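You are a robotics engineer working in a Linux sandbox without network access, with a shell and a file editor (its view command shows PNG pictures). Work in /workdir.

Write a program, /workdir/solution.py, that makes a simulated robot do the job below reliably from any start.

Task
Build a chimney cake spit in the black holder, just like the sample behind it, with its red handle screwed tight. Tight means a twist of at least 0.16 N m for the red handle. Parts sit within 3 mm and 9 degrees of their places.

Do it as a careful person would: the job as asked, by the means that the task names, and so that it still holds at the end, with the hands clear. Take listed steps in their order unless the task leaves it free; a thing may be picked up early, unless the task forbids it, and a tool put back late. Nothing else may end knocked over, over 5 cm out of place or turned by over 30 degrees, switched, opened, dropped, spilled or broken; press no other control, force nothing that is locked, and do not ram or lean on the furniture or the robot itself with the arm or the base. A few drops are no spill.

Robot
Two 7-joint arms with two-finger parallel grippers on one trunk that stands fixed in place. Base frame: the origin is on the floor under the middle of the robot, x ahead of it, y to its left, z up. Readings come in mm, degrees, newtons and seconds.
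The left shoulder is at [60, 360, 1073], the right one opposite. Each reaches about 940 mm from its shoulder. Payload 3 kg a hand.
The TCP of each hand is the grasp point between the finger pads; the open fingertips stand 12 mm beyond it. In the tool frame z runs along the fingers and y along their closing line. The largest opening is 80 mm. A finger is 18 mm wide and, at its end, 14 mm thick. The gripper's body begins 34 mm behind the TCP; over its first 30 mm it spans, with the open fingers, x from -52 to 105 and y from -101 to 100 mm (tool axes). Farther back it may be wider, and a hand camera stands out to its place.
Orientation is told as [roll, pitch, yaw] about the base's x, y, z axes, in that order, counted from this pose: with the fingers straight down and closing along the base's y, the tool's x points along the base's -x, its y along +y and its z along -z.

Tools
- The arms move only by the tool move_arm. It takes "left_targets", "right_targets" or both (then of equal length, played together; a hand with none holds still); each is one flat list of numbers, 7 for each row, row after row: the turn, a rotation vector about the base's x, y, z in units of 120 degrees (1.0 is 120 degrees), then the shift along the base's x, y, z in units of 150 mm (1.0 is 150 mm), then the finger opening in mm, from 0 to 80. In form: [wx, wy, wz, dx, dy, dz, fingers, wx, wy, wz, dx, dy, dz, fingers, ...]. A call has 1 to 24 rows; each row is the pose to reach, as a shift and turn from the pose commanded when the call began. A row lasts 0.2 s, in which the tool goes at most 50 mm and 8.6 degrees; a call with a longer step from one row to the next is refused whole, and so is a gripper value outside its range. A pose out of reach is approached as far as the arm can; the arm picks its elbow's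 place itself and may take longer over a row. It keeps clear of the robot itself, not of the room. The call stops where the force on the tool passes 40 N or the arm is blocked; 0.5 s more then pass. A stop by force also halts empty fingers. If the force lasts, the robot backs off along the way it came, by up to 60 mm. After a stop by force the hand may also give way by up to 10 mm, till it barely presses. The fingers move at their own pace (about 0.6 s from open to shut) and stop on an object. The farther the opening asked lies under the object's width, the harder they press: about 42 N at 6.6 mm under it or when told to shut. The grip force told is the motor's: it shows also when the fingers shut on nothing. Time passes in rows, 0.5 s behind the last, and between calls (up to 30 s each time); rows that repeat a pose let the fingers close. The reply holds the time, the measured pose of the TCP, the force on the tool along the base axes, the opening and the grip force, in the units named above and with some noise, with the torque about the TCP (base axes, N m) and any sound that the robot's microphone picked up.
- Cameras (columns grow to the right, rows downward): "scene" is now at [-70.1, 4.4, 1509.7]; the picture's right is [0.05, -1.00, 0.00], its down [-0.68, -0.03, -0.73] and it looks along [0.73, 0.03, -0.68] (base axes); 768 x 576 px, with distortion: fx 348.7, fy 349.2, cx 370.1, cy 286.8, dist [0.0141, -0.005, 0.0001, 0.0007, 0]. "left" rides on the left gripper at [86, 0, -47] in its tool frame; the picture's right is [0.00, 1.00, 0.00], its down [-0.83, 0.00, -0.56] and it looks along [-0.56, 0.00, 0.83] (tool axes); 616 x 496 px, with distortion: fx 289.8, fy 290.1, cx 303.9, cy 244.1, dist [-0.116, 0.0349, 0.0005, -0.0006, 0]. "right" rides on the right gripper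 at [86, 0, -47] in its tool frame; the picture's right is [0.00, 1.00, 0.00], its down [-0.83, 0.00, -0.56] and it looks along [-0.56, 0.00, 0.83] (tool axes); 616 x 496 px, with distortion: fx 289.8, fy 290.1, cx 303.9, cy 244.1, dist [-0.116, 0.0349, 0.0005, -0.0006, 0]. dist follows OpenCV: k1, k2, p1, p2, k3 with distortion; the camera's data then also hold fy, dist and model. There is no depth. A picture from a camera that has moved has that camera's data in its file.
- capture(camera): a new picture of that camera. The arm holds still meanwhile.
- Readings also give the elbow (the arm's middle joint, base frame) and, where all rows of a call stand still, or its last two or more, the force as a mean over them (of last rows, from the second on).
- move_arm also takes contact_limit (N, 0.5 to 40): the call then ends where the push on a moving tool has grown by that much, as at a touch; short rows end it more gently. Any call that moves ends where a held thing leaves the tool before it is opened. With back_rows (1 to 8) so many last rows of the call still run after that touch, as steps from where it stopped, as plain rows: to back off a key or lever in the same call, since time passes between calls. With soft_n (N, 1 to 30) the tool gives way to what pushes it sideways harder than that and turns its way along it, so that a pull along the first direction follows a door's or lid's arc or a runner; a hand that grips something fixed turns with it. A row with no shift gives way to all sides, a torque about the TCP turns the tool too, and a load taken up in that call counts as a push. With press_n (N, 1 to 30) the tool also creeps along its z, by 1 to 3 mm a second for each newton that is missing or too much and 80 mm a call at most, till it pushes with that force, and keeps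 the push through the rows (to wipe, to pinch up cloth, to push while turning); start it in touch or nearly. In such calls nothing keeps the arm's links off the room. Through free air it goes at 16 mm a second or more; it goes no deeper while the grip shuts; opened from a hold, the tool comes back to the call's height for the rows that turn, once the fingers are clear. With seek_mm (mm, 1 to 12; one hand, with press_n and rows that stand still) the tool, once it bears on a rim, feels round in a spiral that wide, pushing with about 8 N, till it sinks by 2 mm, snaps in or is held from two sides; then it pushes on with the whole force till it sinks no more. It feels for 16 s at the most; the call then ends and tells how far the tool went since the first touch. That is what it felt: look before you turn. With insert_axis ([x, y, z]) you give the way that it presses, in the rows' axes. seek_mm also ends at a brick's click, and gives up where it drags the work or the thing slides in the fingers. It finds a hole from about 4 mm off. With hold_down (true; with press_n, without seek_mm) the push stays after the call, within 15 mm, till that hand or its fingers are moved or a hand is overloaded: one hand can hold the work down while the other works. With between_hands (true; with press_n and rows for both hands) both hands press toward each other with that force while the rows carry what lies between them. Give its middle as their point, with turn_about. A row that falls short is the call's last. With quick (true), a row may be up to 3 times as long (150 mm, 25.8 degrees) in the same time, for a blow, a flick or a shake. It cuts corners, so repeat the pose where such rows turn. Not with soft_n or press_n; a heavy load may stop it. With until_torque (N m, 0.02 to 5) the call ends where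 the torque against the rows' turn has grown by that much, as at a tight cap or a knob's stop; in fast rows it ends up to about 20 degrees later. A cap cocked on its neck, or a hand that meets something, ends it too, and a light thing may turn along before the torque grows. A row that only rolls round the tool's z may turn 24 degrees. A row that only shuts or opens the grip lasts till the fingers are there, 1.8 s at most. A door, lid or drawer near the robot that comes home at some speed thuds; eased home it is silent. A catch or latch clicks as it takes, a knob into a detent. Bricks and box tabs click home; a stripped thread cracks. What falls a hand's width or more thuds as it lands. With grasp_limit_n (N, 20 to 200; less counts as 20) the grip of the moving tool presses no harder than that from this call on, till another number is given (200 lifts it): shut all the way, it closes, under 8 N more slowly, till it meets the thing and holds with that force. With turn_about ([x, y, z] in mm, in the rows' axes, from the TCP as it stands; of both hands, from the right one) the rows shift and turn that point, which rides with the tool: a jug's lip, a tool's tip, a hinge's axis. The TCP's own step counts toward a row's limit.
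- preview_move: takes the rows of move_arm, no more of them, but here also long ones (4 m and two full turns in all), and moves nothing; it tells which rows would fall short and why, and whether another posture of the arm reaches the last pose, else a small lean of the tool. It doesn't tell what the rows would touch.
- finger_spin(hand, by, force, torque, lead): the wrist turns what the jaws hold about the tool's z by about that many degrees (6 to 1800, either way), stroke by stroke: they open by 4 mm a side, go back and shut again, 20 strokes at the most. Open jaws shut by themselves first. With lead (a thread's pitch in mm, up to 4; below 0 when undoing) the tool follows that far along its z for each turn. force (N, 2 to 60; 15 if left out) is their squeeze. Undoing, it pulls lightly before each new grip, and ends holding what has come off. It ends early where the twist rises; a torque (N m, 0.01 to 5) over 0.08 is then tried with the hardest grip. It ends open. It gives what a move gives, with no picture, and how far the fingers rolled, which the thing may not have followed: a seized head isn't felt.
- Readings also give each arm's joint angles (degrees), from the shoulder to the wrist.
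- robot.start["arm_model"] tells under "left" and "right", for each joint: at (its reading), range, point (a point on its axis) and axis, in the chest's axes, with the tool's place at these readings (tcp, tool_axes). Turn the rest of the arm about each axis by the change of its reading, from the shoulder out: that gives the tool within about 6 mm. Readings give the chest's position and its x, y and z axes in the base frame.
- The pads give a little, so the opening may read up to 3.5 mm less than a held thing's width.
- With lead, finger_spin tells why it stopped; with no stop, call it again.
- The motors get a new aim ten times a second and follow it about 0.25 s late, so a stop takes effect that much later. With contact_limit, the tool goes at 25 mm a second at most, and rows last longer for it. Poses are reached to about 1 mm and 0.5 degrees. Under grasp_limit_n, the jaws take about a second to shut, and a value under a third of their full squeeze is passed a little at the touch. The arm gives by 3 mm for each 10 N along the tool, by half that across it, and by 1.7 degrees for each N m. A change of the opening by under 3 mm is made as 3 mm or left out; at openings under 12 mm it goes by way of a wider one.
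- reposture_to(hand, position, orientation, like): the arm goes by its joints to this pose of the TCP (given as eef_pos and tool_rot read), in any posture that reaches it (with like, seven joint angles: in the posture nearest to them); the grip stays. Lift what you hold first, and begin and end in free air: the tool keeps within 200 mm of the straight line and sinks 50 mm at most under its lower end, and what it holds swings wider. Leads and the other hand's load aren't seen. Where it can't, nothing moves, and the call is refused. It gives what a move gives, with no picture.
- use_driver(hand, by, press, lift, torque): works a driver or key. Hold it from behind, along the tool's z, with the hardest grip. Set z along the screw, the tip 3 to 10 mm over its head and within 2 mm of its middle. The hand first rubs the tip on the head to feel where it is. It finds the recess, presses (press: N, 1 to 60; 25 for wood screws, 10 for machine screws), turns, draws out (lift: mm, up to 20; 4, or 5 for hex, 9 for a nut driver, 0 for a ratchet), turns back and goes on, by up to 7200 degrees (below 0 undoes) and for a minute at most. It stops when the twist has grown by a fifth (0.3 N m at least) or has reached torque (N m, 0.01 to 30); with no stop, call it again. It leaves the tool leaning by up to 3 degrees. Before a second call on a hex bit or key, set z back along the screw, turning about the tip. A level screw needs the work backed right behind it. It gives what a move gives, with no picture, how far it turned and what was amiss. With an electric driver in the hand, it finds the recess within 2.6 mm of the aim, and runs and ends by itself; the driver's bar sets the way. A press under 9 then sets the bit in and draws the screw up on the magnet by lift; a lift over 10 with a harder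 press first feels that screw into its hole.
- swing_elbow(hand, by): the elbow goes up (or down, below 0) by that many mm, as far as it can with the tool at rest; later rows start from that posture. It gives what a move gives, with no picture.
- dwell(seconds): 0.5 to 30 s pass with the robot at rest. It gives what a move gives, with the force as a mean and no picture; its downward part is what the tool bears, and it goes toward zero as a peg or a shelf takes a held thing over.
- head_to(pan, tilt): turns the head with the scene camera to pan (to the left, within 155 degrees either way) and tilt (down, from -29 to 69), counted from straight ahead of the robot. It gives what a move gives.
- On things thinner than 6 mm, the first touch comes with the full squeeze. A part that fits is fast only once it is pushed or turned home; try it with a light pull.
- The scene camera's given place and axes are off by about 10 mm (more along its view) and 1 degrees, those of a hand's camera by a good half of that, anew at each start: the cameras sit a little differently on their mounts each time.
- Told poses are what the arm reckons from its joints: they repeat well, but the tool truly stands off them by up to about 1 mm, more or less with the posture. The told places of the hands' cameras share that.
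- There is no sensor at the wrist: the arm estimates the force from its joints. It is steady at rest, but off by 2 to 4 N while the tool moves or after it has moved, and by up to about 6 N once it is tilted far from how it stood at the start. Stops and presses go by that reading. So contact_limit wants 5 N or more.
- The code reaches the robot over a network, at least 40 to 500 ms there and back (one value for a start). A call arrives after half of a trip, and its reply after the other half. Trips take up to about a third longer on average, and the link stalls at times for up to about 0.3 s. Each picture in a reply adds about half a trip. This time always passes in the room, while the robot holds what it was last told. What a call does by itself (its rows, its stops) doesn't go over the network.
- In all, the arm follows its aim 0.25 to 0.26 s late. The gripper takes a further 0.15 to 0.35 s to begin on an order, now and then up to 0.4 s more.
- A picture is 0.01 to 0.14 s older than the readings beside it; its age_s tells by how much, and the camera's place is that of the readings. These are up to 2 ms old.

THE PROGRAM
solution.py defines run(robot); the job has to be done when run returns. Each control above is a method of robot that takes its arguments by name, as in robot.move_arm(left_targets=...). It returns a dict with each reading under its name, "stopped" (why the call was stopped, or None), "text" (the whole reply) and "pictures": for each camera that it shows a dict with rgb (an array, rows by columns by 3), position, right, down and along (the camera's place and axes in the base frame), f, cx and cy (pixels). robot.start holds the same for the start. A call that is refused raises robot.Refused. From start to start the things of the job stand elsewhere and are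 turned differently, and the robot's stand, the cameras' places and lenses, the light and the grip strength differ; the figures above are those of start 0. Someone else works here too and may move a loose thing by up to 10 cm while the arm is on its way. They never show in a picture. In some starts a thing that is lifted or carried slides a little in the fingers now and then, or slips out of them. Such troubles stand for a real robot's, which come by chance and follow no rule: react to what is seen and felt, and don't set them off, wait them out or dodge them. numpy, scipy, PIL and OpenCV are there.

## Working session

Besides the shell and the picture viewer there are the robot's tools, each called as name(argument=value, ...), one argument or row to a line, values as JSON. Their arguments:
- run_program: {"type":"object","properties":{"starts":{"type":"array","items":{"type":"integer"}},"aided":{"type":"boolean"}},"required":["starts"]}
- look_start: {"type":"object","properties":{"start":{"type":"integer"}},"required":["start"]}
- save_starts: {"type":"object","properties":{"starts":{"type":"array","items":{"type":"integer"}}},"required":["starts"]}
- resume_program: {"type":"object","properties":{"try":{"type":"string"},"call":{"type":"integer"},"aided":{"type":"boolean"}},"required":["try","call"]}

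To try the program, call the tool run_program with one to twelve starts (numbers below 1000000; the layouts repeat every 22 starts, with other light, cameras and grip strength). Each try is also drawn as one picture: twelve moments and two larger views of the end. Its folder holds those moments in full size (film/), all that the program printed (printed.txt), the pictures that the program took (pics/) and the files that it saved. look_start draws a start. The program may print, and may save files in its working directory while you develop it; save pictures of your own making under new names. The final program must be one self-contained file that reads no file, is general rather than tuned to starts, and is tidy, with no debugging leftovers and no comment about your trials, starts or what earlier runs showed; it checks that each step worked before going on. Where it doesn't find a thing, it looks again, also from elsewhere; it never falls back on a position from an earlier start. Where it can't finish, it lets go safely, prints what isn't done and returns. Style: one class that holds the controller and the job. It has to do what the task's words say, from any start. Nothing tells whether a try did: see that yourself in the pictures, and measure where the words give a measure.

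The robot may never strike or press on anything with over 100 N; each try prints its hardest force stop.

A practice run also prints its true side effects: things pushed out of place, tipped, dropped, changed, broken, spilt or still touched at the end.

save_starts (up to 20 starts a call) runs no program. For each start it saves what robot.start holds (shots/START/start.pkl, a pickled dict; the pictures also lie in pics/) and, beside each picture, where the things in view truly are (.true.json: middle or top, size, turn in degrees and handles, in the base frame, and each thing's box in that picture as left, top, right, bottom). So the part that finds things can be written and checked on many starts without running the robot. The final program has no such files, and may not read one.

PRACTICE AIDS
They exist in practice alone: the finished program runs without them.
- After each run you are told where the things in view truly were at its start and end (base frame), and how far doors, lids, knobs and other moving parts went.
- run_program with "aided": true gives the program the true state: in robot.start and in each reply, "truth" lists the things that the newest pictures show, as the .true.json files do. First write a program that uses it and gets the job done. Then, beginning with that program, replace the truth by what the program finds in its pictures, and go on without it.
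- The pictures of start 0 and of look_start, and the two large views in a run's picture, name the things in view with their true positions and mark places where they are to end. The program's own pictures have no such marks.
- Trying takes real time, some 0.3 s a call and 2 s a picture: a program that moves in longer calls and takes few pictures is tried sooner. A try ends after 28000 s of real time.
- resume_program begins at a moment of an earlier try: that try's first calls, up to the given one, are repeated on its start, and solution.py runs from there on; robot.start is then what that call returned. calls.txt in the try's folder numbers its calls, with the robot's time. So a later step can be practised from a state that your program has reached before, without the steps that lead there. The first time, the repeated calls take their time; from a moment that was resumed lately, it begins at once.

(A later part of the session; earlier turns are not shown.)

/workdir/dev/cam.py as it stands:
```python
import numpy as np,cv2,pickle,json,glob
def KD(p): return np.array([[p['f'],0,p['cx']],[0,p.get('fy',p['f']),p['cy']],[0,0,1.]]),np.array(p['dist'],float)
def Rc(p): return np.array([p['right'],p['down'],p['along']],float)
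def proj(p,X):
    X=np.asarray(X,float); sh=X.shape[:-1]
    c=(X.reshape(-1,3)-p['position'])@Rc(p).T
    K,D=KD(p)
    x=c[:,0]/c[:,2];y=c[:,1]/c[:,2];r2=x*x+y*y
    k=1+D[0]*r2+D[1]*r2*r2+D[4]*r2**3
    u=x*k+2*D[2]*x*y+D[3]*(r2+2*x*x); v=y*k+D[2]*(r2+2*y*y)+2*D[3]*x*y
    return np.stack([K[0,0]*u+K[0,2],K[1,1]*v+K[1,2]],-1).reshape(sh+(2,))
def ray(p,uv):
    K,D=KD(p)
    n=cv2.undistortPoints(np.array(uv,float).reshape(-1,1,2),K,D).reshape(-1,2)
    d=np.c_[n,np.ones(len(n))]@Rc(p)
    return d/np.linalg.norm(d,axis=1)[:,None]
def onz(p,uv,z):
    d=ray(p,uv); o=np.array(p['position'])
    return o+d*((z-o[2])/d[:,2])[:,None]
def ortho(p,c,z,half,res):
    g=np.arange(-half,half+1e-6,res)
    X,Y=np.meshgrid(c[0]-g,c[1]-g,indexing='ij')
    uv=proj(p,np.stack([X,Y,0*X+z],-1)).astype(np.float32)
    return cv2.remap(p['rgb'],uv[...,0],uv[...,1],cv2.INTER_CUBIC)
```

```bash
cd /workdir && ls runs dev && cat dev/tab2.py && python3 dev/tab2.py && cat solution.py | tail -80
```

```text
dev:
a.png
b.png
base.py
cam.py
hold.py
m0.png
m1.png
meas.py
mont.py
prof.py
q0.pkl
side.py
tab.py
tab2.py

runs:
002_start1
004_start0
005_start0
006_start0
007_start0
008_start0
009_start0
010_start0
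010_start15
010_start18
010_start6
011_start0
012_start0
013_start0
014_start0
015_start0
016_start0
017_start0
018_start0
import json,glob,pickle,numpy as np,collections
R=collections.defaultdict(list)
for s in range(22):
    th={}
    for f in glob.glob(f'shots/{s}/pics/*.true.json'):
        for t in json.load(open(f))['things']:
            th[(t['name'],tuple(t['centre']))]=t
    L=[t for t in th.values() if t['name'] not in('spindle block','sample spit','wooden lid')]
    dm=min((np.hypot(a['centre'][0]-b['centre'][0],a['centre'][1]-b['centre'][1]),a['name'],b['name']) for a in L for b in L if a is not b)
    print(s,dm,[ (t['name'][:3],t['centre'][:2],t['yaw']) for t in sorted(L,key=lambda t:t['name'])])
    for t in th.values():
        n=t['name']
        if n=='guard disc': n+='L' if t['centre'][1]>50 else 'R'
        R[n].append(t['centre']+[t['yaw']]+t['size']+t['foot_top_z'])
for n,v in R.items():
    v=np.array(v); print(n,len(v),v.min(0),v.max(0))
0 (np.float64(85.38149682454625), 'wooden roller', 'wooden roller') [('bra', [677.0, 128.0], -91.0), ('gua', [723.0, -177.0], -41.0), ('gua', [708.0, 265.0], -126.0), ('red', [645.0, -254.0], -97.0), ('squ', [877.0, -105.0], -75.0), ('woo', [776.0, 144.0], -106.0), ('woo', [803.0, 225.0], -124.0)]
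1 (np.float64(121.82774724995944), 'red handle', 'square spindle') [('bra', [674.0, 93.0], -74.0), ('gua', [643.0, -44.0], -83.0), ('gua', [662.0, 292.0], -101.0), ('red', [734.0, -215.0], -76.0), ('squ', [825.0, -134.0], -124.0), ('woo', [801.0, 110.0], -109.0), ('woo', [801.0, 296.0], -134.0)]
2 (np.float64(102.42070103255493), 'wooden roller', 'wooden roller') [('bra', [671.0, 90.0], -62.0), ('gua', [721.0, -208.0], -49.0), ('gua', [601.0, 205.0], -98.0), ('red', [603.0, -166.0], -120.0), ('squ', [914.0, -185.0], -113.0), ('woo', [809.0, 108.0], -56.0), ('woo', [792.0, 209.0], -85.0)]
3 (np.float64(101.92153844992725), 'wooden roller', 'wooden roller') [('bra', [633.0, 85.0], -99.0), ('gua', [755.0, -139.0], -87.0), ('gua', [651.0, 227.0], -81.0), ('red', [718.0, -276.0], -101.0), ('squ', [895.0, -130.0], -119.0), ('woo', [823.0, 136.0], -43.0), ('woo', [851.0, 234.0], -150.0)]
4 (np.float64(102.31813133555558), 'brass cog', 'guard disc') [('bra', [716.0, 65.0], -73.0), ('gua', [678.0, -30.0], -45.0), ('gua', [671.0, 165.0], -107.0), ('red', [619.0, -247.0], -74.0), ('squ', [847.0, -123.0], -85.0), ('woo', [782.0, 175.0], -50.0), ('woo', [755.0, 276.0], -148.0)]
5 (np.float64(100.0199980003999), 'red handle', 'square spindle') [('bra', [732.0, 130.0], -78.0), ('gua', [614.0, -84.0], -67.0), ('gua', [713.0, 259.0], -108.0), ('red', [717.0, -200.0], -74.0), ('squ', [815.0, -220.0], -76.0), ('woo', [844.0, 138.0], -44.0), ('woo', [850.0, 280.0], -117.0)]
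6 (np.float64(120.5404496424333), 'guard disc', 'red handle') [('bra', [684.0, 16.0], -89.0), ('gua', [691.0, -194.0], -29.0), ('gua', [620.0, 253.0], -125.0), ('red', [644.0, -305.0], -103.0), ('squ', [809.0, -239.0], -102.0), ('woo', [836.0, 159.0], -60.0), ('woo', [743.0, 293.0], -152.0)]
7 (np.float64(94.02127418834527), 'red handle', 'square spindle') [('bra', [641.0, 60.0], -85.0), ('gua', [654.0, -89.0], -29.0), ('gua', [705.0, 243.0], -131.0), ('red', [730.0, -183.0], -92.0), ('squ', [824.0, -181.0], -109.0), ('woo', [776.0, 126.0], -71.0), ('woo', [883.0, 257.0], -93.0)]
8 (np.float64(119.6202324023825), 'brass cog', 'wooden roller') [('bra', [658.0, 61.0], -58.0), ('gua', [700.0, -182.0], -65.0), ('gua', [613.0, 252.0], -125.0), ('red', [748.0, -309.0], -121.0), ('squ', [898.0, -204.0], -113.0), ('woo', [755.0, 131.0], -104.0), ('woo', [760.0, 300.0], -154.0)]
9 (np.float64(87.47571091451616), 'guard disc', 'red handle') [('bra', [710.0, 116.0], -52.0), ('gua', [723.0, -177.0], -78.0), ('gua', [699.0, 215.0], -85.0), ('red', [739.0, -263.0], -89.0), ('squ', [871.0, -186.0], -54.0), ('woo', [830.0, 154.0], -59.0), ('woo', [750.0, 297.0], -84.0)]
10 (np.float64(101.07917688624102), 'brass cog', 'guard disc') [('bra', [622.0, 127.0], -85.0), ('gua', [708.0, -171.0], -54.0), ('gua', [626.0, 228.0], -74.0), ('red', [662.0, -313.0], -88.0), ('squ', [933.0, -106.0], -95.0), ('woo', [709.0, 66.0], -77.0), ('woo', [773.0, 324.0], -136.0)]
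11 (np.float64(90.97252332435328), 'brass cog', 'guard disc') [('bra', [647.0, 171.0], -99.0), ('gua', [648.0, -33.0], -28.0), ('gua', [723.0, 221.0], -92.0), ('red', [611.0, -165.0], -63.0), ('squ', [807.0, -161.0], -77.0), ('woo', [822.0, 186.0], -85.0), ('woo', [943.0, 232.0], -105.0)]
12 (np.float64(77.31752712031083), 'brass cog', 'guard disc') [('bra', [701.0, 180.0], -83.0), ('gua', [787.0, -141.0], -65.0), ('gua', [694.0, 257.0], -84.0), ('red', [724.0, -303.0], -84.0), ('squ', [916.0, -135.0], -92.0), ('woo', [822.0, 164.0], -98.0), ('woo', [769.0, 277.0], -90.0)]
13 (np.float64(90.52071586106685), 'guard disc', 'red handle') [('bra', [608.0, 70.0], -71.0), ('gua', [670.0, -162.0], -51.0), ('gua', [685.0, 195.0], -66.0), ('red', [695.0, -249.0], -130.0), ('squ', [869.0, -150.0], -79.0), ('woo', [806.0, 168.0], -93.0), ('woo', [713.0, 282.0], -100.0)]
14 (np.float64(90.13878188659973), 'guard disc', 'red handle') [('bra', [602.0, 104.0], -64.0), ('gua', [711.0, -207.0], -47.0), ('gua', [654.0, 264.0], -113.0), ('red', [681.0, -292.0], -109.0), ('squ', [835.0, -232.0], -98.0), ('woo', [739.0, 190.0], -67.0), ('woo', [837.0, 299.0], -106.0)]
15 (np.float64(97.30878685915265), 'guard disc', 'red handle') [('bra', [615.0, 82.0], -39.0), ('gua', [628.0, -112.0], -88.0), ('gua', [720.0, 222.0], -66.0), ('red', [690.0, -187.0], -102.0), ('squ', [826.0, -132.0], -108.0), ('woo', [733.0, 105.0], -61.0), ('woo', [884.0, 281.0], -122.0)]
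16 (np.float64(81.41252974819048), 'wooden roller', 'wooden roller') [('bra', [626.0, 87.0], -36.0), ('gua', [690.0, -54.0], -65.0), ('gua', [714.0, 227.0], -81.0), ('red', [826.0, -296.0], -92.0), ('squ', [811.0, -175.0], -62.0), ('woo', [777.0, 132.0], -90.0), ('woo', [849.0, 170.0], -103.0)]
17 (np.float64(90.60905032059435), 'brass cog', 'wooden roller') [('bra', [733.0, 164.0], -53.0), ('gua', [637.0, -35.0], -25.0), ('gua', [611.0, 242.0], -83.0), ('red', [650.0, -166.0], -110.0), ('squ', [927.0, -168.0], -113.0), ('woo', [716.0, 75.0], -89.0), ('woo', [849.0, 323.0], -120.0)]
18 (np.float64(99.00505037623081), 'brass cog', 'wooden roller') [('bra', [651.0, 141.0], -92.0), ('gua', [665.0, -125.0], -26.0), ('gua', [709.0, 294.0], -82.0), ('red', [716.0, -335.0], -70.0), ('squ', [863.0, -152.0], -119.0), ('woo', [742.0, 102.0], -68.0), ('woo', [861.0, 311.0], -130.0)]
19 (np.float64(93.02150289046077), 'wooden roller', 'wooden roller') [('bra', [682.0, 73.0], -59.0), ('gua', [683.0, -63.0], -50.0), ('gua', [688.0, 238.0], -110.0), ('red', [864.0, -306.0], -81.0), ('squ', [845.0, -171.0], -80.0), ('woo', [829.0, 115.0], -88.0), ('woo', [831.0, 208.0], -155.0)]
20 (np.float64(97.51410154434076), 'brass cog', 'wooden roller') [('bra', [770.0, 91.0], -94.0), ('gua', [639.0, -129.0], -65.0), ('gua', [666.0, 122.0], -100.0), ('red', [797.0, -238.0], -111.0), ('squ', [848.0, -121.0], -70.0), ('woo', [760.0, 188.0], -84.0), ('woo', [808.0, 299.0], -129.0)]
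21 (np.float64(106.23088063270491), 'guard disc', 'wooden roller') [('bra', [831.0, 78.0], -45.0), ('gua', [638.0, -48.0], -63.0), ('gua', [728.0, 270.0], -90.0), ('red', [736.0, -159.0], -129.0), ('squ', [913.0, -141.0], -88.0), ('woo', [713.0, 114.0], -92.0), ('woo', [817.0, 212.0], -112.0)]
square spindle 22 [ 807. -239.  852. -124.   26.   26.  215.  745.  960.] [ 933. -105.  852.  -54.   26.   26.  215.  745.  960.]
brass cog 22 [602.  16. 749. -99.  54.  54.  18. 740. 758.] [831. 180. 749. -36.  54.  54.  18. 740. 758.]
wooden roller 44 [ 709.   66.  771. -155.   50.   50.   62.  740.  802.] [943. 324. 771. -43.  50.  50.  62. 740. 802.]
guard discR 22 [ 614. -208.  747.  -88.   58.   58.   14.  740.  754.] [787. -30. 747. -25.  58.  58.  14. 740. 754.]
guard discL 22 [ 601.  122.  747. -131.   58.   58.   14.  740.  754.] [728. 294. 747. -66.  58.  58.  14. 740. 754.]
red handle 22 [ 603. -335.  777. -130.   30.   30.   75.  740.  815.] [ 864. -159.  777.  -63.   30.   30.   75.  740.  815.]
sample spit 8 [ 918.    8.  886. -120.  140.  100.  293.  740. 1033.] [ 995.  241.  886.  -54.  140.  100.  293.  740. 1033.]
spindle block 14 [ 807. -239.  755. -124.   80.   80.   30.  740.  770.] [ 927. -121.  755.  -62.   80.   80.   30.  740.  770.]
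wooden lid 1 [ 675. -970.  753.  -90.   58.   58.   27.  740.  767.] [ 675. -970.  753.  -90.   58.   58.   27.  740.  767.]
class B:
    def __init__(s,robot):
        s.r=robot; s.last=robot.start; s.shots=[]
        if 'clock' not in s.last: s.last=robot.dwell(seconds=.5)
        s.grip={h:float(np.clip(s.last[h+'_finger_gap'],0,80)) for h in('left','right')}
        s.cp={};s.cr={}
        for h in s.grip:
            if s.last[h+'_grip_force']>5: s.grip[h]=0
            s.sync(h)
    def sync(s,h): s.cp[h]=s.pos(h); s.cr[h]=s.rot(h)
    def pos(s,h): return np.array(s.last[h+'_eef_pos'],float)
    def rot(s,h): return E(s.last[h+'_tool_rot'])
    def line(s,h):
        L=s.last
        print(h[0],np.round(s.cp[h],1),'err',np.round(s.pos(h)-s.cp[h],1),np.round((s.rot(h)*s.cr[h].inv()).as_rotvec(degrees=True),1),'F',L[h+'_ft_force'],'M',L[h+'_moment'],'gap',L[h+'_finger_gap'],L[h+'_grip_force'],(L['stopped'] or '').replace('the force on the tool changed by as much as was asked','TOUCH').split('; the commanded')[0],L['clock'],[l for l in L['text'].split('\n') if not l.startswith(('left','right','chest','head','clock','stop'))] or '')
    def go(s,h,p=None,rpy=None,grip=None,step=40,astep=8,hold=0,show=False,**kw):
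        if grip is not None: s.grip[h]=grip
        d=np.zeros(3) if p is None else np.array(p,float)-s.cp[h]
        w=np.zeros(3) if rpy is None else (E(rpy)*s.cr[h].inv()).as_rotvec(degrees=True)
        n=int(max(1,np.ceil(np.linalg.norm(d)/step),np.ceil(np.linalg.norm(w)/astep)))
        n=min(n,24-hold)
        rows=[]
        for i in list(range(1,n+1))+[n]*hold:
            rows+=list(w*i/n/120)+list(d*i/n/150)+[s.grip[h]]
        s.last=s.r.move_arm(**{h+'_targets':[float(x) for x in rows]},**kw)
        s.cp[h]=s.cp[h]+d
        if rpy is not None: s.cr[h]=E(rpy)
        s.line(h)
        if show: print(s.last['text'])
        if s.last['stopped'] or 'press_n' in kw or 'soft_n' in kw or np.linalg.norm(s.pos(h)-s.cp[h])>6: s.sync(h)
        return s.last
    def dw(s,h,t=.5): s.last=s.r.dwell(seconds=t); s.line(h)
    def cap(s,cam,tag):
        r=s.r.capture(camera=cam)
        s.shots.append(dict(tag=tag,cam=cam,pic=r['pictures'][cam],truth=r.get('truth'),read={k:v for k,v in s.last.items() if k!='pictures'}))
        if 'truth' in r: s.last['truth']=r['truth']
        return r
    def save(s): pickle.dump(s.shots,open('shots.pkl','wb'))
    def camto(s,h,target,dist,pitch,yaw=0):
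        R=Rot.from_euler('xyz',[0,pitch,yaw],degrees=True).as_matrix()@R0
        cam=np.array(target)-dist*(R@np.array([-.56,0,.83]))
        return s.go(h,cam-R@np.array([86,0,-47]),[0,pitch,yaw],hold=2)
    def truth(s,name,near=None):
        L=[t for t in s.last.get('truth',[]) if t['name']==name]
        if not L: return None
        if near is not None: L.sort(key=lambda t:np.linalg.norm(np.array(t['centre'])-near))
        return L[0]
    def tr(s,name,near=None):
        t=s.truth(name,near)
        print('   TRUE',name,None if t is None else (t['centre'],t['yaw'],t['tilt'],t['foot_top_z']))
        return t
def run(robot):
    b=B(robot)
    h='right'
    def roll(a,step=20,dz=0,hold=0,**kw):
        ax=b.cr[h].apply([0,0,-1])
        rpy=(Rot.from_rotvec(ax*a,degrees=True)*b.cr[h]).as_euler('xyz',degrees=True)
        b.go(h,b.cp[h]+ax*dz,rpy,astep=step,hold=hold,**kw)
    def l2(h):
        L=b.last;t=b.truth('red handle');s=b.truth('square spindle')
        print('Mz',L[h+'_moment'][2],L[h+'_grip_force'],L[h+'_tool_rot'][2],t['yaw'],t['foot_top_z'][0],s['yaw'],(L['stopped'] or '')[:130],[l for l in L['text'].split('\n') if not l.startswith(('left','right','chest','head','clock','stop'))] or '')
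    b.line=no=lambda h:None
    o=[0,-1.5,27]
    for dy in(-1,-1.5,-2,-2.5,-3,0):
        b.go(h,b.cp[h]*[1,1,0]+Z*1015,o)
        b.go(h,[769,dy-.5,1015],o,hold=3); p=b.pos(h)+b.rot(h).apply([0,0,-48])
        b.go(h,[769,dy-.5,998],o,step=2,contact_limit=6); print(p.round(1),b.pos(h)[2]-48)
    b.go(h,[770,0,1003],[0,-1,27],grip=50,hold=2); b.tr('red handle')
    roll(-90)
    for i in range(11):
        b.go(h,grip=0,grasp_limit_n=25)
        roll(170,dz=.6,until_torque=.25)
        if b.last['stopped']: break
        b.go(h,grip=50); roll(-170)
    print(i); l2(h); b.line=l2
    b.go(h,grip=50); roll(-40)
    for f in (30,35,200):
        b.go(h,grip=0,grasp_limit_n=f)
        for i in range(3): roll(6,step=1,hold=1)
        b.go(h,grip=50)
```

View /workdir/start0/pics/000_scene.png

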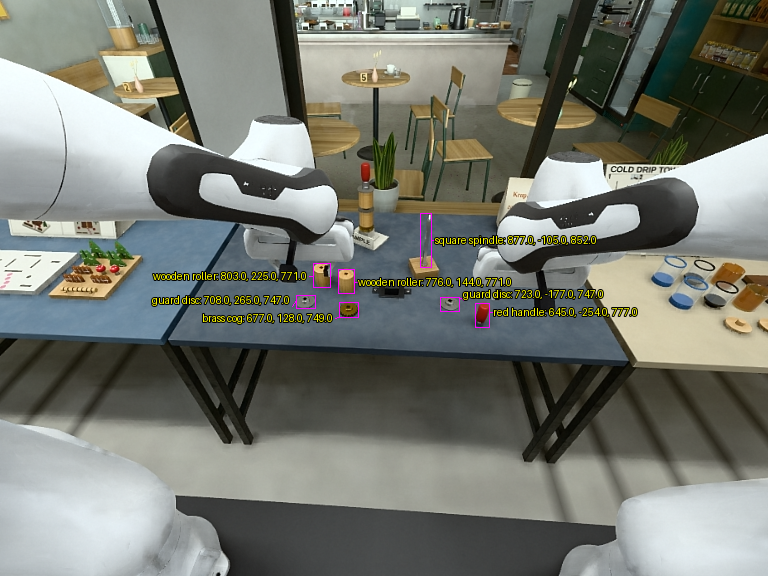

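```bash
cd /workdir && ls runs/010_start0 runs/010_start0/pics | head -70; cat dev/mont.py; python3 -c "
import pickle
S=pickle.load(open('runs/010_start0/shots.pkl','rb'))
for i,s in enumerate(S):
    h=s['cam']
    print(i,s['tag'],h, None if h=='scene' else (s['read'][h+'_eef_pos'],s['read'][h+'_tool_rot']))
print({k:v for k,v in S[1]['pic'].items() if k!='rgb'})
print(S[1]['truth'][0])
"
```

```text
runs/010_start0:
calls.txt
film
film.png
pics
printed.txt
shots.pkl
solution.py

runs/010_start0/pics:
000_left.json
000_left.png
000_right.json
000_right.png
000_scene.json
000_scene.png
006_scene.json
006_scene.png
008_left.json
008_left.png
011_left.json
011_left.png
014_left.json
014_left.png
018_left.json
018_left.png
021_left.json
021_left.png
025_left.json
025_left.png
029_left.json
029_left.png
032_left.json
032_left.png
036_left.json
036_left.png
039_left.json
039_left.png
043_left.json
043_left.png
046_left.json
046_left.png
050_left.json
050_left.png
053_left.json
053_left.png
057_left.json
057_left.png
063_right.json
063_right.png
066_right.json
066_right.png
069_right.json
069_right.png
073_right.json
073_right.png
076_right.json
076_right.png
080_right.json
080_right.png
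084_right.json
084_right.png
087_right.json
087_right.png
091_right.json
091_right.png
094_right.json
094_right.png
098_right.json
098_right.png
import sys,cv2,numpy as np
out,cols,sc=sys.argv[1],int(sys.argv[2]),float(sys.argv[3])
ims=[]
for f in sys.argv[4:]:
    crop=None
    if ':' in f: f,c=f.split(':'); crop=list(map(int,c.split(',')))
    im=cv2.imread(f)
    if crop: im=im[crop[1]:crop[3],crop[0]:crop[2]]
    im=cv2.resize(im,None,fx=sc,fy=sc,interpolation=cv2.INTER_CUBIC if sc>1 else cv2.INTER_AREA)
    cv2.putText(im,f.split('/')[-1][:-4],(3,14),0,.5,(0,255,255),1)
    ims.append(im)
H=max(i.shape[0] for i in ims);W=max(i.shape[1] for i in ims)
ims=[cv2.copyMakeBorder(i,0,H-i.shape[0],0,W-i.shape[1],0) for i in ims]
while len(ims)%cols: ims.append(ims[0]*0)
cv2.imwrite(out,np.vstack([np.hstack(ims[i:i+cols]) for i in range(0,len(ims),cols)]))
0 park scene None
1 over left ([620.1, 169.8, 1059.9], [0.0, 0.0, 0.0])
2 over2 left ([679.7, 60.2, 1000.0], [0.1, 0.0, -0.1])
3 holder left ([743.8, 0.2, 892.9], [0.1, 0.0, -0.1])
4 holder left ([781.6, 1.1, 835.0], [0.1, -0.1, -0.1])
5 holder left ([757.0, 5.1, 834.9], [0.0, -24.9, -20.0])
6 holder left ([768.1, 2.9, 859.6], [-0.1, 0.2, -60.0])
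7 holder left ([767.8, -2.8, 859.9], [0.1, 0.0, 45.1])
8 brass cog left ([640.0, 128.1, 893.8], [0.2, 0.0, 0.0])
9 brass cog left ([672.3, 128.3, 835.8], [0.2, -4.9, -0.1])
10 wooden roller left ([738.8, 144.7, 937.5], [-0.1, 0.0, -0.1])
11 wooden roller left ([770.7, 144.1, 879.6], [-0.1, -5.2, -0.1])
12 wooden roller left ([765.4, 225.0, 937.7], [-0.1, 0.0, 0.0])
13 wooden roller left ([798.2, 224.4, 879.3], [-0.1, -5.0, 0.0])
14 guard disc left ([670.3, 265.0, 889.5], [-0.2, -0.2, 0.1])
15 guard disc left ([703.3, 265.6, 831.3], [-0.1, -4.9, 0.1])
16 over right ([620.0, -170.0, 1059.5], [0.0, 0.0, 0.0])
17 over2 right ([680.3, -59.9, 999.6], [0.0, 0.0, 0.0])
18 holder right ([743.8, -0.0, 893.1], [0.0, 0.0, 0.0])
19 holder right ([781.7, -0.8, 835.1], [0.0, 0.0, -0.1])
20 holder right ([757.0, -4.0, 835.0], [0.1, -25.0, 19.9])
21 holder right ([768.2, -3.1, 859.9], [0.0, -0.2, 59.9])
22 holder right ([767.6, 2.9, 859.4], [-0.1, 0.1, -45.1])
23 guard disc right ([686.0, -176.6, 889.5], [0.0, 0.1, 0.0])
24 guard disc right ([717.7, -177.1, 831.5], [-0.1, -5.1, 0.0])
25 red handle right ([607.5, -253.5, 950.3], [0.0, -0.1, 0.1])
26 red handle right ([639.9, -254.2, 892.4], [-0.1, -4.9, 0.1])
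{'position': array([ 533.2,  170. , 1107.9]), 'right': array([-5.e-04,  1.e+00, -4.e-04]), 'down': array([8.268e-01, 6.000e-04, 5.625e-01]), 'along': array([ 0.5625, -0.    , -0.8268]), 'f': 289.8, 'cx': 303.9, 'cy': 244.1, 'fy': 290.1, 'dist': array([-0.116 ,  0.0349,  0.0005, -0.0006,  0.    ]), 'model': 'radial', 'age_s': 0.08}
{'name': 'square spindle', 'centre': [877.0, -105.0, 852.0], 'size': [26.0, 26.0, 215.0], 'yaw': -75.0, 'tilt': 0, 'foot_top_z': [745.0, 960.0]}
```

```bash
cd /workdir && python3 dev/mont.py dev/a.png 3 1 runs/010_start0/pics/008_left.png runs/010_start0/pics/063_right.png runs/010_start0/pics/014_left.png runs/010_start15/pics/008_left.png runs/010_start6/pics/063_right.png runs/010_start18/pics/008_left.png; ls runs/010_start6/pics | grep png | tr '\n' ' '; ls runs/007_start0/pics runs/011_start0/pics runs/013_start0/pics runs/014_start0/pics | grep -v json | tr '\n' ' '
```

```text
000_left.png 000_right.png 000_scene.png 006_scene.png 008_left.png 011_left.png 014_left.png 018_left.png 022_left.png 025_left.png 029_left.png 033_left.png 036_left.png 040_left.png 044_left.png 047_left.png 051_left.png 055_left.png 059_left.png 065_right.png 068_right.png 071_right.png 075_right.png 079_right.png 082_right.png 086_right.png 090_right.png 093_right.png 097_right.png 100_right.png runs/007_start0/pics: 000_left.png 000_right.png 000_scene.png 012_right.png 030_right.png 032_right.png  runs/011_start0/pics: 035_right.png 038_right.png 042_scene.png 045_left.png 048_left.png 050_left.png 052_left.png 055_left.png 057_left.png 059_left.png 062_left.png  runs/013_start0/pics: 084_left.png 087_left.png 091_left.png 093_left.png 097_left.png 101_left.png 104_left.png 109_left.png 113_left.png 116_left.png 118_left.png 122_left.png 126_left.png 129_left.png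 134_left.png 137_left.png 141_left.png 143_left.png 147_left.png 150_left.png 153_left.png 159_right.png 163_right.png 166_right.png 168_right.png 171_right.png 172_right.png 176_right.png  runs/014_start0/pics: 162_right.png 165_right.png 170_right.png 173_right.png 176_right.png 180_right.png 183_right.png 187_right.png 189_right.png 191_right.png [ WARN:0@0.075] global loadsave.cpp:275 findDecoder imread_('runs/010_start6/pics/063_right.png'): can't open/read file: check file path/integrity
Traceback (most recent call last):
  File "/workdir/dev/mont.py", line 9, in <module>
    im=cv2.resize(im,None,fx=sc,fy=sc,interpolation=cv2.INTER_CUBIC if sc>1 else cv2.INTER_AREA)
cv2.error: OpenCV(4.12.0) /io/opencv/modules/imgproc/src/resize.cpp:4208: error: (-215:Assertion failed) !ssize.empty() in function 'resize'
```

View /workdir/dev/a.png

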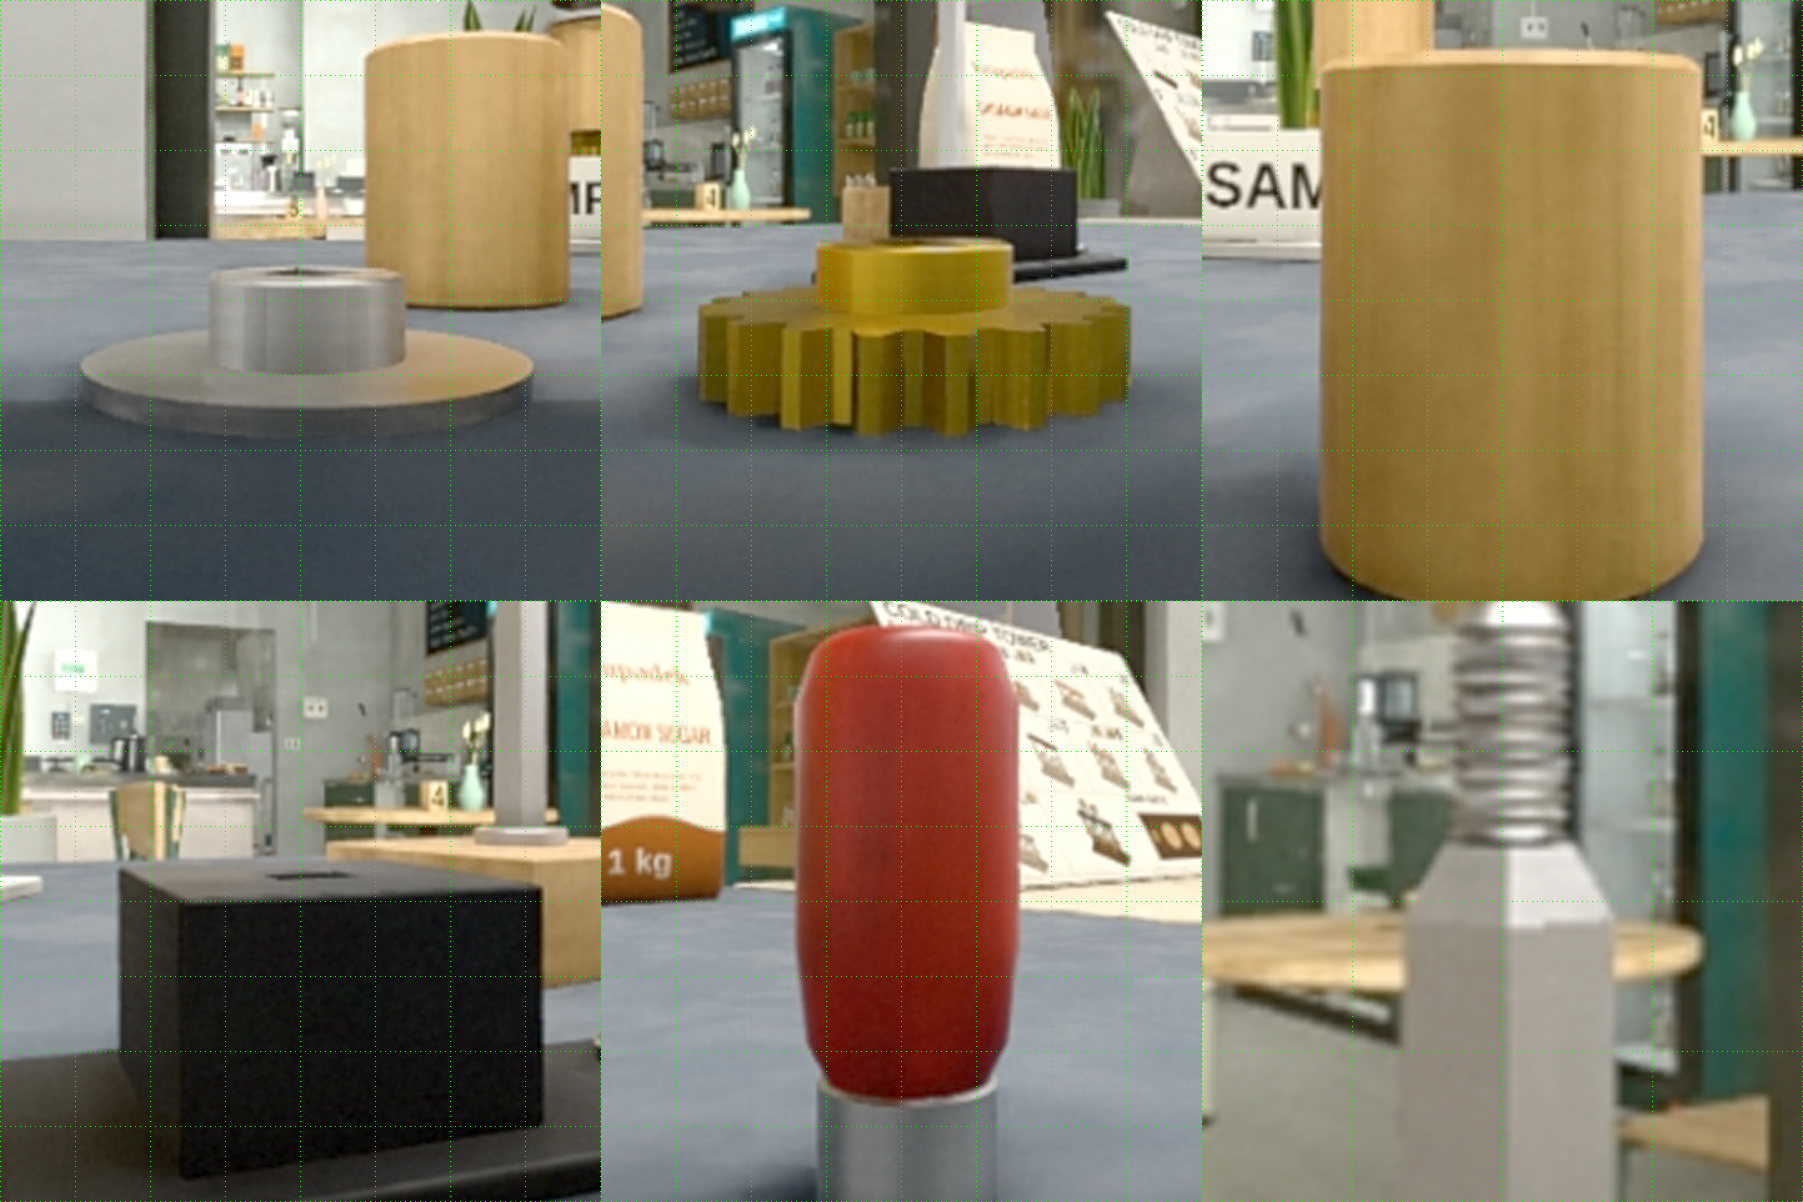

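```bash
cd /workdir && python3 dev/mont.py dev/a.png 3 1 runs/010_start0/pics/008_left.png runs/010_start0/pics/063_right.png runs/010_start0/pics/014_left.png runs/010_start15/pics/008_left.png runs/010_start6/pics/065_right.png runs/010_start18/pics/008_left.png; python3 dev/mont.py dev/b.png 4 .7 runs/007_start0/pics/{012,030,032}_right.png runs/011_start0/pics/{048,052,057}_left.png runs/013_start0/pics/{087,093,097}_left.png runs/014_start0/pics/{165,183,189}_right.png
```

```text
(no output)
```

View /workdir/dev/a.png

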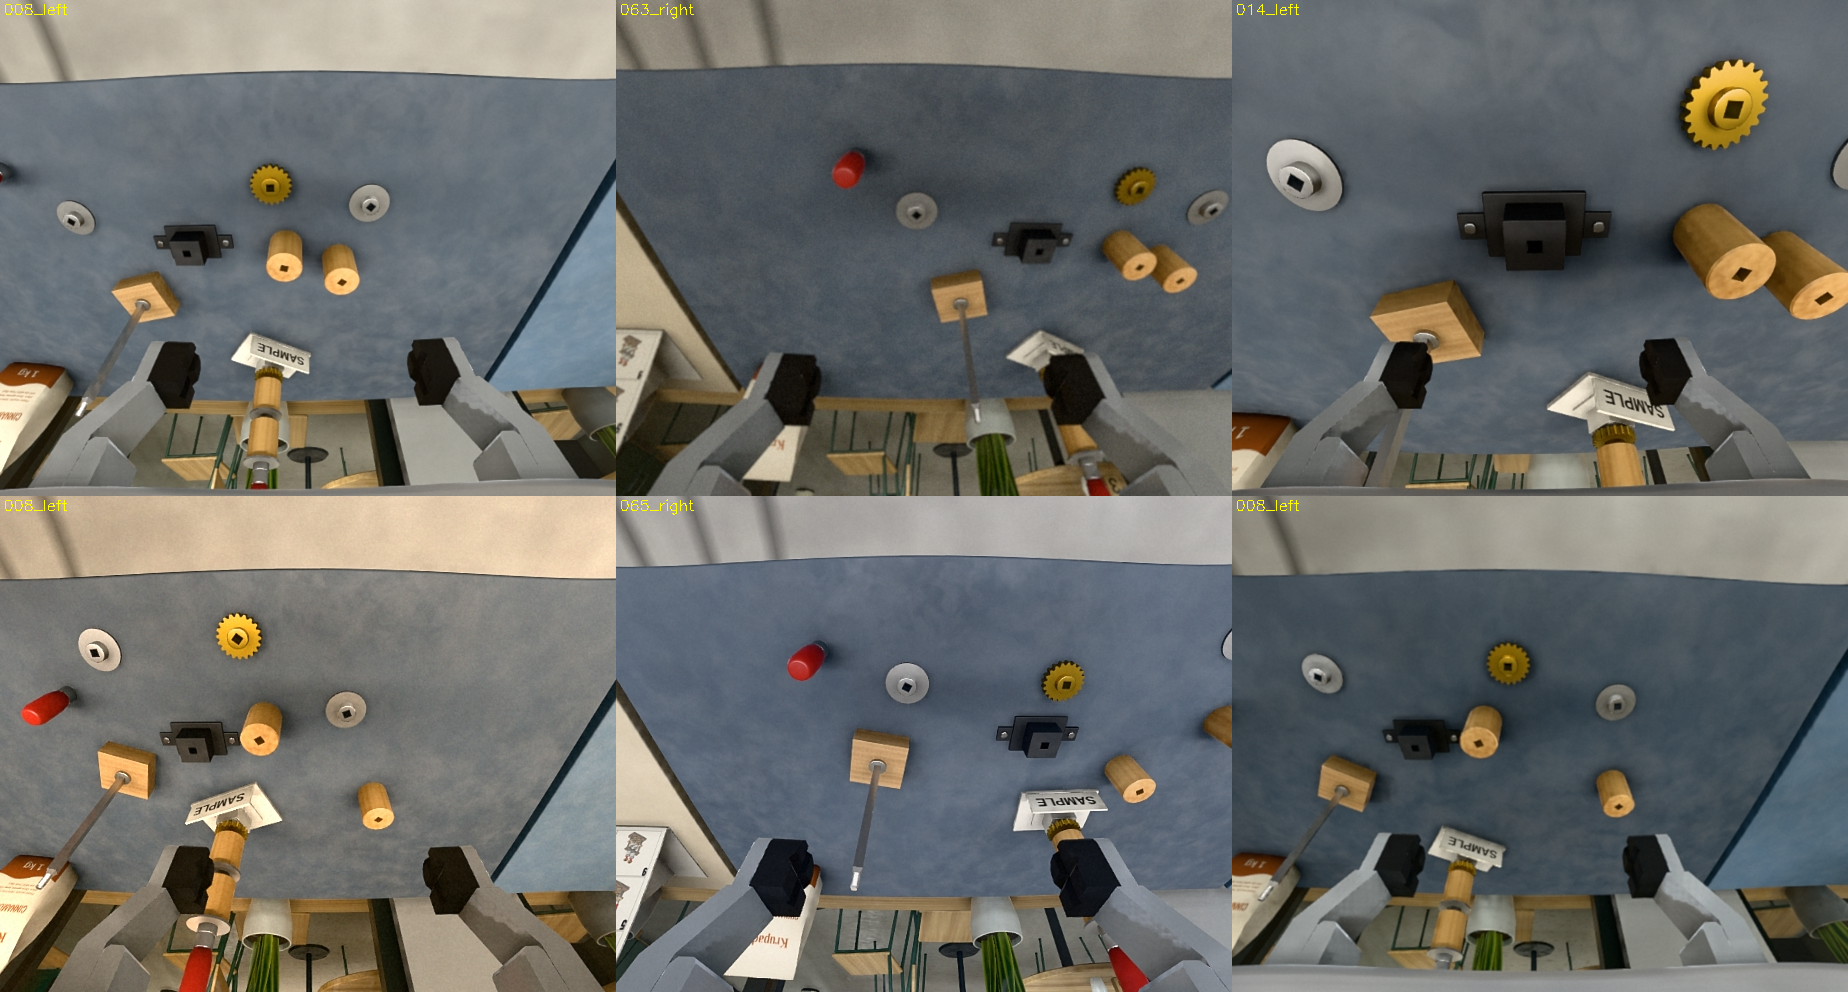

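View /workdir/dev/b.png

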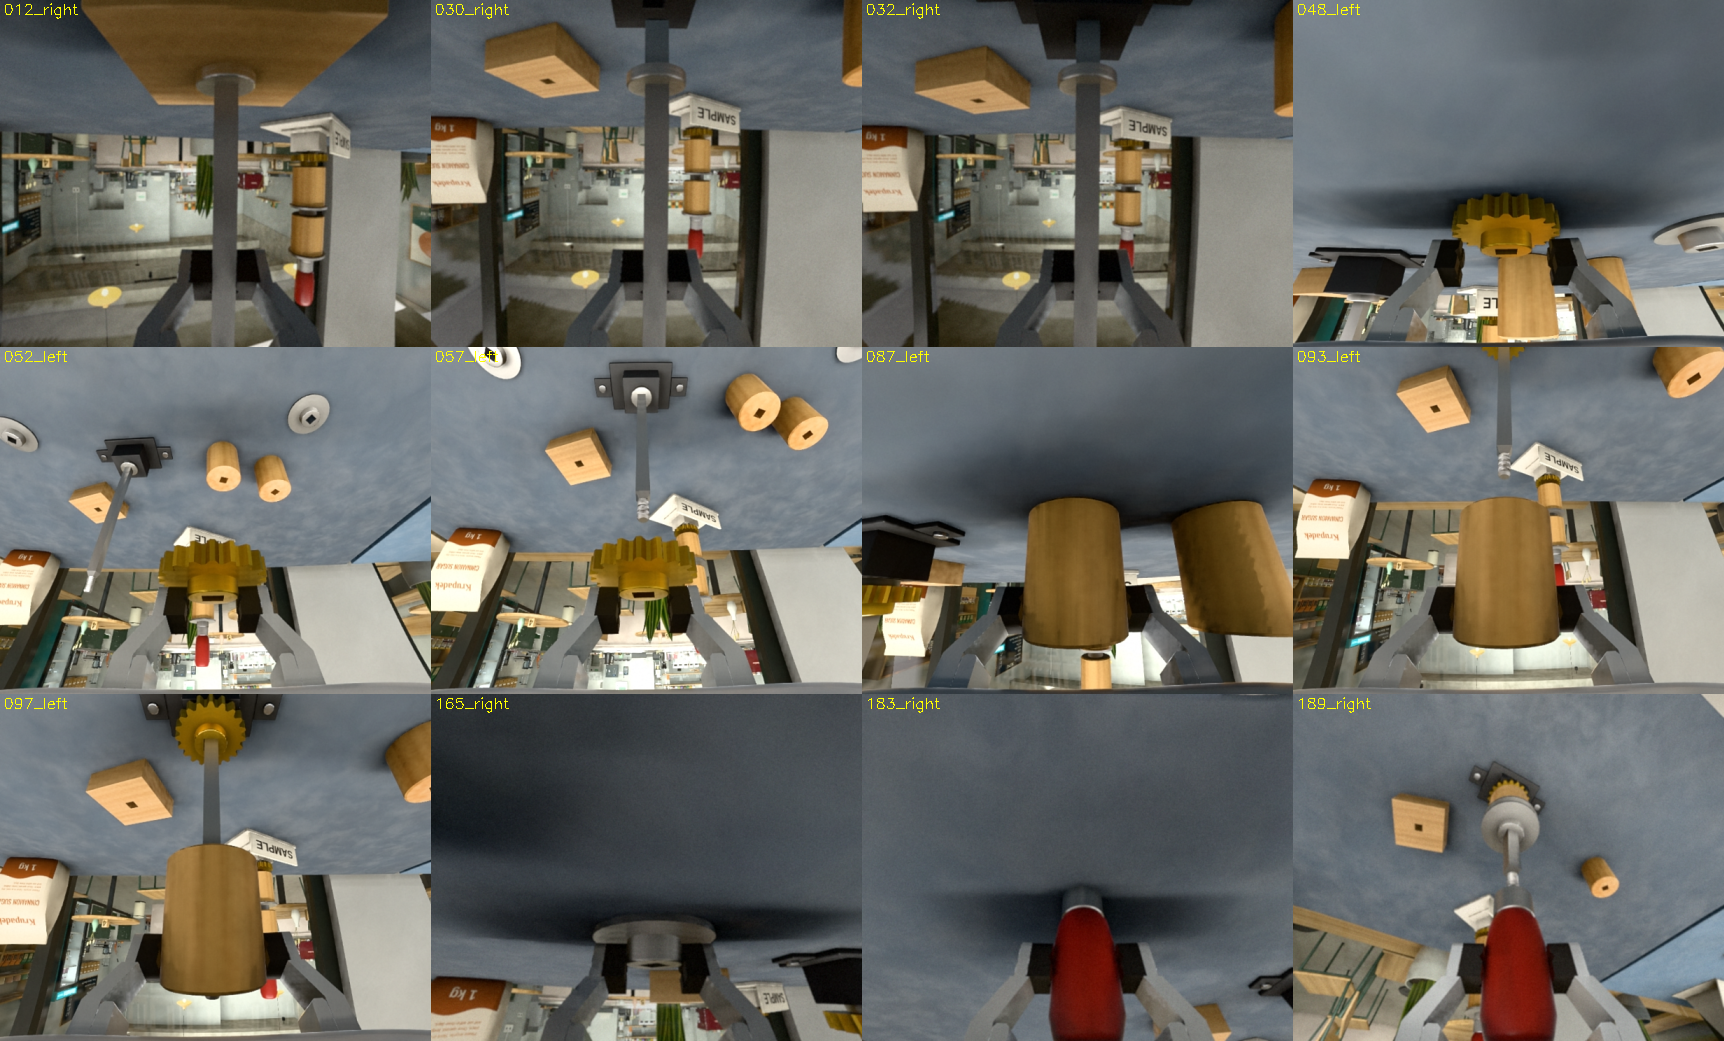

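```bash
mkdir -p /workdir/src && cd /workdir && cat > dev/col.py <<'E'
import sys; sys.path.insert(0,'dev')
from cam import *
import collections
R=collections.defaultdict(list)
def add(p,things,tag):
    im=cv2.GaussianBlur(p['rgb'].astype(np.float32),(0,0),1)+4
    g=np.array([(x,y,740) for x in range(580,950,10) for y in range(-350,350,10)],float)
    def samp(P):
        uv=proj(p,P); d=(P-p['position'])@p['along']/np.linalg.norm(P-p['position'],axis=1)
        ok=(uv[:,0]>10)&(uv[:,0]<606)&(uv[:,1]>10)&(uv[:,1]<325)&(d>.65)
        uv=uv[ok].astype(int); return np.log(im[uv[:,1],uv[:,0]]),ok
    t,_=samp(g); t=np.median(t,0)
    R['table'].append([t[0]-t[1],t[1]-t[2],t[1]])
    a=np.arange(12)*np.pi/6
    for th in things+[dict(name='holder',centre=[770,0])]:
        q={'brass cog':(17,10),'guard disc':(20,3),'wooden roller':(14,35),'red handle':(5,48),'square spindle':(28,20),'holder':(16,15)}.get(th['name'])
        if not q: continue
        c,ok=samp(np.c_[th['centre'][0]+q[0]*np.cos(a),th['centre'][1]+q[0]*np.sin(a),740+q[1]+0*a])
        if ok.all():
            c=c-t; R[th['name']].append(np.median(np.c_[c[:,0]-c[:,1],c[:,1]-c[:,2],c[:,1]],0))
for s in range(22):
    st=pickle.load(open(f'shots/{s}/start.pkl','rb'))
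    for h in('left','right'):
        f=glob.glob(f'shots/{s}/pics/*{h}.true.json')[0]
        add(st['pictures'][h],json.load(open(f))['things'],s)
for s in (0,6,15,18):
    for sh in pickle.load(open(f'runs/010_start{s}/shots.pkl','rb')):
        if sh['cam']!='scene': add(sh['pic'],sh['truth'],s)
np.set_printoptions(precision=2,suppress=True)
for k,v in R.items(): print(k,len(v),*np.percentile(v,[0,5,50,95,100],axis=0).T)
E
python3 dev/col.py; python3 -c "
import pickle
st=pickle.load(open('shots/0/start.pkl','rb'))
for h in ('left','right'): print(st['arm_model'][h])
import numpy as np
P=np.array([[*pickle.load(open(f'shots/{s}/start.pkl','rb'))[k]] for s in range(22) for k in ('left_eef_pos','right_eef_pos','chest position','left_tool_rot')]).reshape(22,4,3)
print(P.min(0),P.max(0))
"
```

```text
table 144 [-0.3  -0.2  -0.1   0.01  0.08] [-0.19 -0.16 -0.06  0.06  0.13] [4.09 4.17 4.51 4.69 4.79]
brass cog 86 [0.09 0.22 0.37 0.48 0.54] [0.27 0.46 1.9  2.64 2.73] [-0.52 -0.27  0.02  0.78  1.01]
guard disc 140 [0.06 0.09 0.12 0.21 0.25] [0.07 0.07 0.14 0.23 0.33] [-0.36 -0.05  0.23  0.82  1.2 ]
red handle 45 [0.77 1.12 1.77 2.09 2.2 ] [0.13 0.17 0.64 0.9  0.93] [-1.82 -1.76 -1.23 -0.55 -0.36]
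holder 113 [-0.32 -0.2   0.08  0.14  0.18] [-0.39 -0.19  0.04  0.26  0.44] [-2.68 -2.09 -1.31 -0.77 -0.53]
square spindle 45 [0.25 0.29 0.33 0.45 0.49] [0.39 0.44 0.48 0.58 0.84] [0.02 0.23 0.43 0.51 0.58]
wooden roller 125 [0.27 0.33 0.37 0.46 0.51] [0.52 0.55 0.68 0.99 1.23] [-0.39 -0.08  0.31  0.64  0.71]
{'at': [15.31, -13.62, 7.08, 136.32, 1.96, 57.21, 21.09], 'range': [[-164.0, 164.0], [-99.0, 99.0], [-164.0, 164.0], [6.0, 174.0], [-164.0, 164.0], [-33.0, 179.0], [-209.0, 119.0]], 'point': [[60.0, 360.0, 0.0], [60.0, 360.0, 0.0], [-11.8, 379.7, 307.1], [62.3, 348.8, 326.4], [404.0, 213.7, 187.8], [404.0, 213.7, 187.8], [486.1, 182.0, 80.8]], 'axis': [[0.0, 0.0, -1.0], [0.2641, 0.9645, 0.0], [0.2271, -0.0622, -0.9719], [0.3777, 0.9255, 0.029], [-0.7842, 0.3031, 0.5415], [0.3606, 0.9327, 0.0003], [-0.0002, -0.0002, 1.0]], 'slides': [False, False, False, False, False, False, False], 'tcp': [486.1, 182.0, -19.2], 'tool_axes': [[-1.0, 0.0008, -0.0002], [0.0008, 1.0, 0.0002], [0.0002, 0.0002, -1.0]]}
{'at': [6.02, -14.2, 7.85, 144.23, 2.51, 49.85, 12.03], 'range': [[-164.0, 164.0], [-99.0, 99.0], [-164.0, 164.0], [6.0, 174.0], [-164.0, 164.0], [-33.0, 179.0], [-209.0, 119.0]], 'point': [[60.0, -360.0, 0.0], [60.0, -360.0, 0.0], [-17.1, -368.1, 306.3], [60.5, -348.6, 326.4], [398.9, -272.9, 142.0], [398.9, -272.9, 142.0], [485.0, -254.6, 35.0]], 'axis': [[0.0, 0.0, 1.0], [-0.105, 0.9945, 0.0], [-0.244, -0.0258, 0.9694], [-0.2356, 0.9713, -0.0335], [0.7479, 0.1592, -0.6444], [-0.2081, 0.9781, 0.0001], [0.0004, 0.0002, -1.0]], 'slides': [False, False, False, False, False, False, False], 'tcp': [485.1, -254.6, -65.0], 'tool_axes': [[-1.0, 0.0004, -0.0004], [0.0004, 1.0, 0.0001], [0.0004, 0.0002, -1.0]]}
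[[ 3.7390e+02  1.5260e+02  1.0086e+03]
 [ 4.5580e+02 -7.2910e+02  1.0027e+03]
 [-2.0000e-01 -2.0000e-01  1.0728e+03]
 [ 0.0000e+00 -1.0000e-01 -3.0000e-01]] [[ 6.5270e+02  6.3900e+02  1.0887e+03]
 [ 6.4460e+02 -1.7360e+02  1.1041e+03]
 [ 2.0000e-01  1.0000e-01  1.0731e+03]
 [ 2.0000e-01  1.0000e-01  1.0000e-01]]
```

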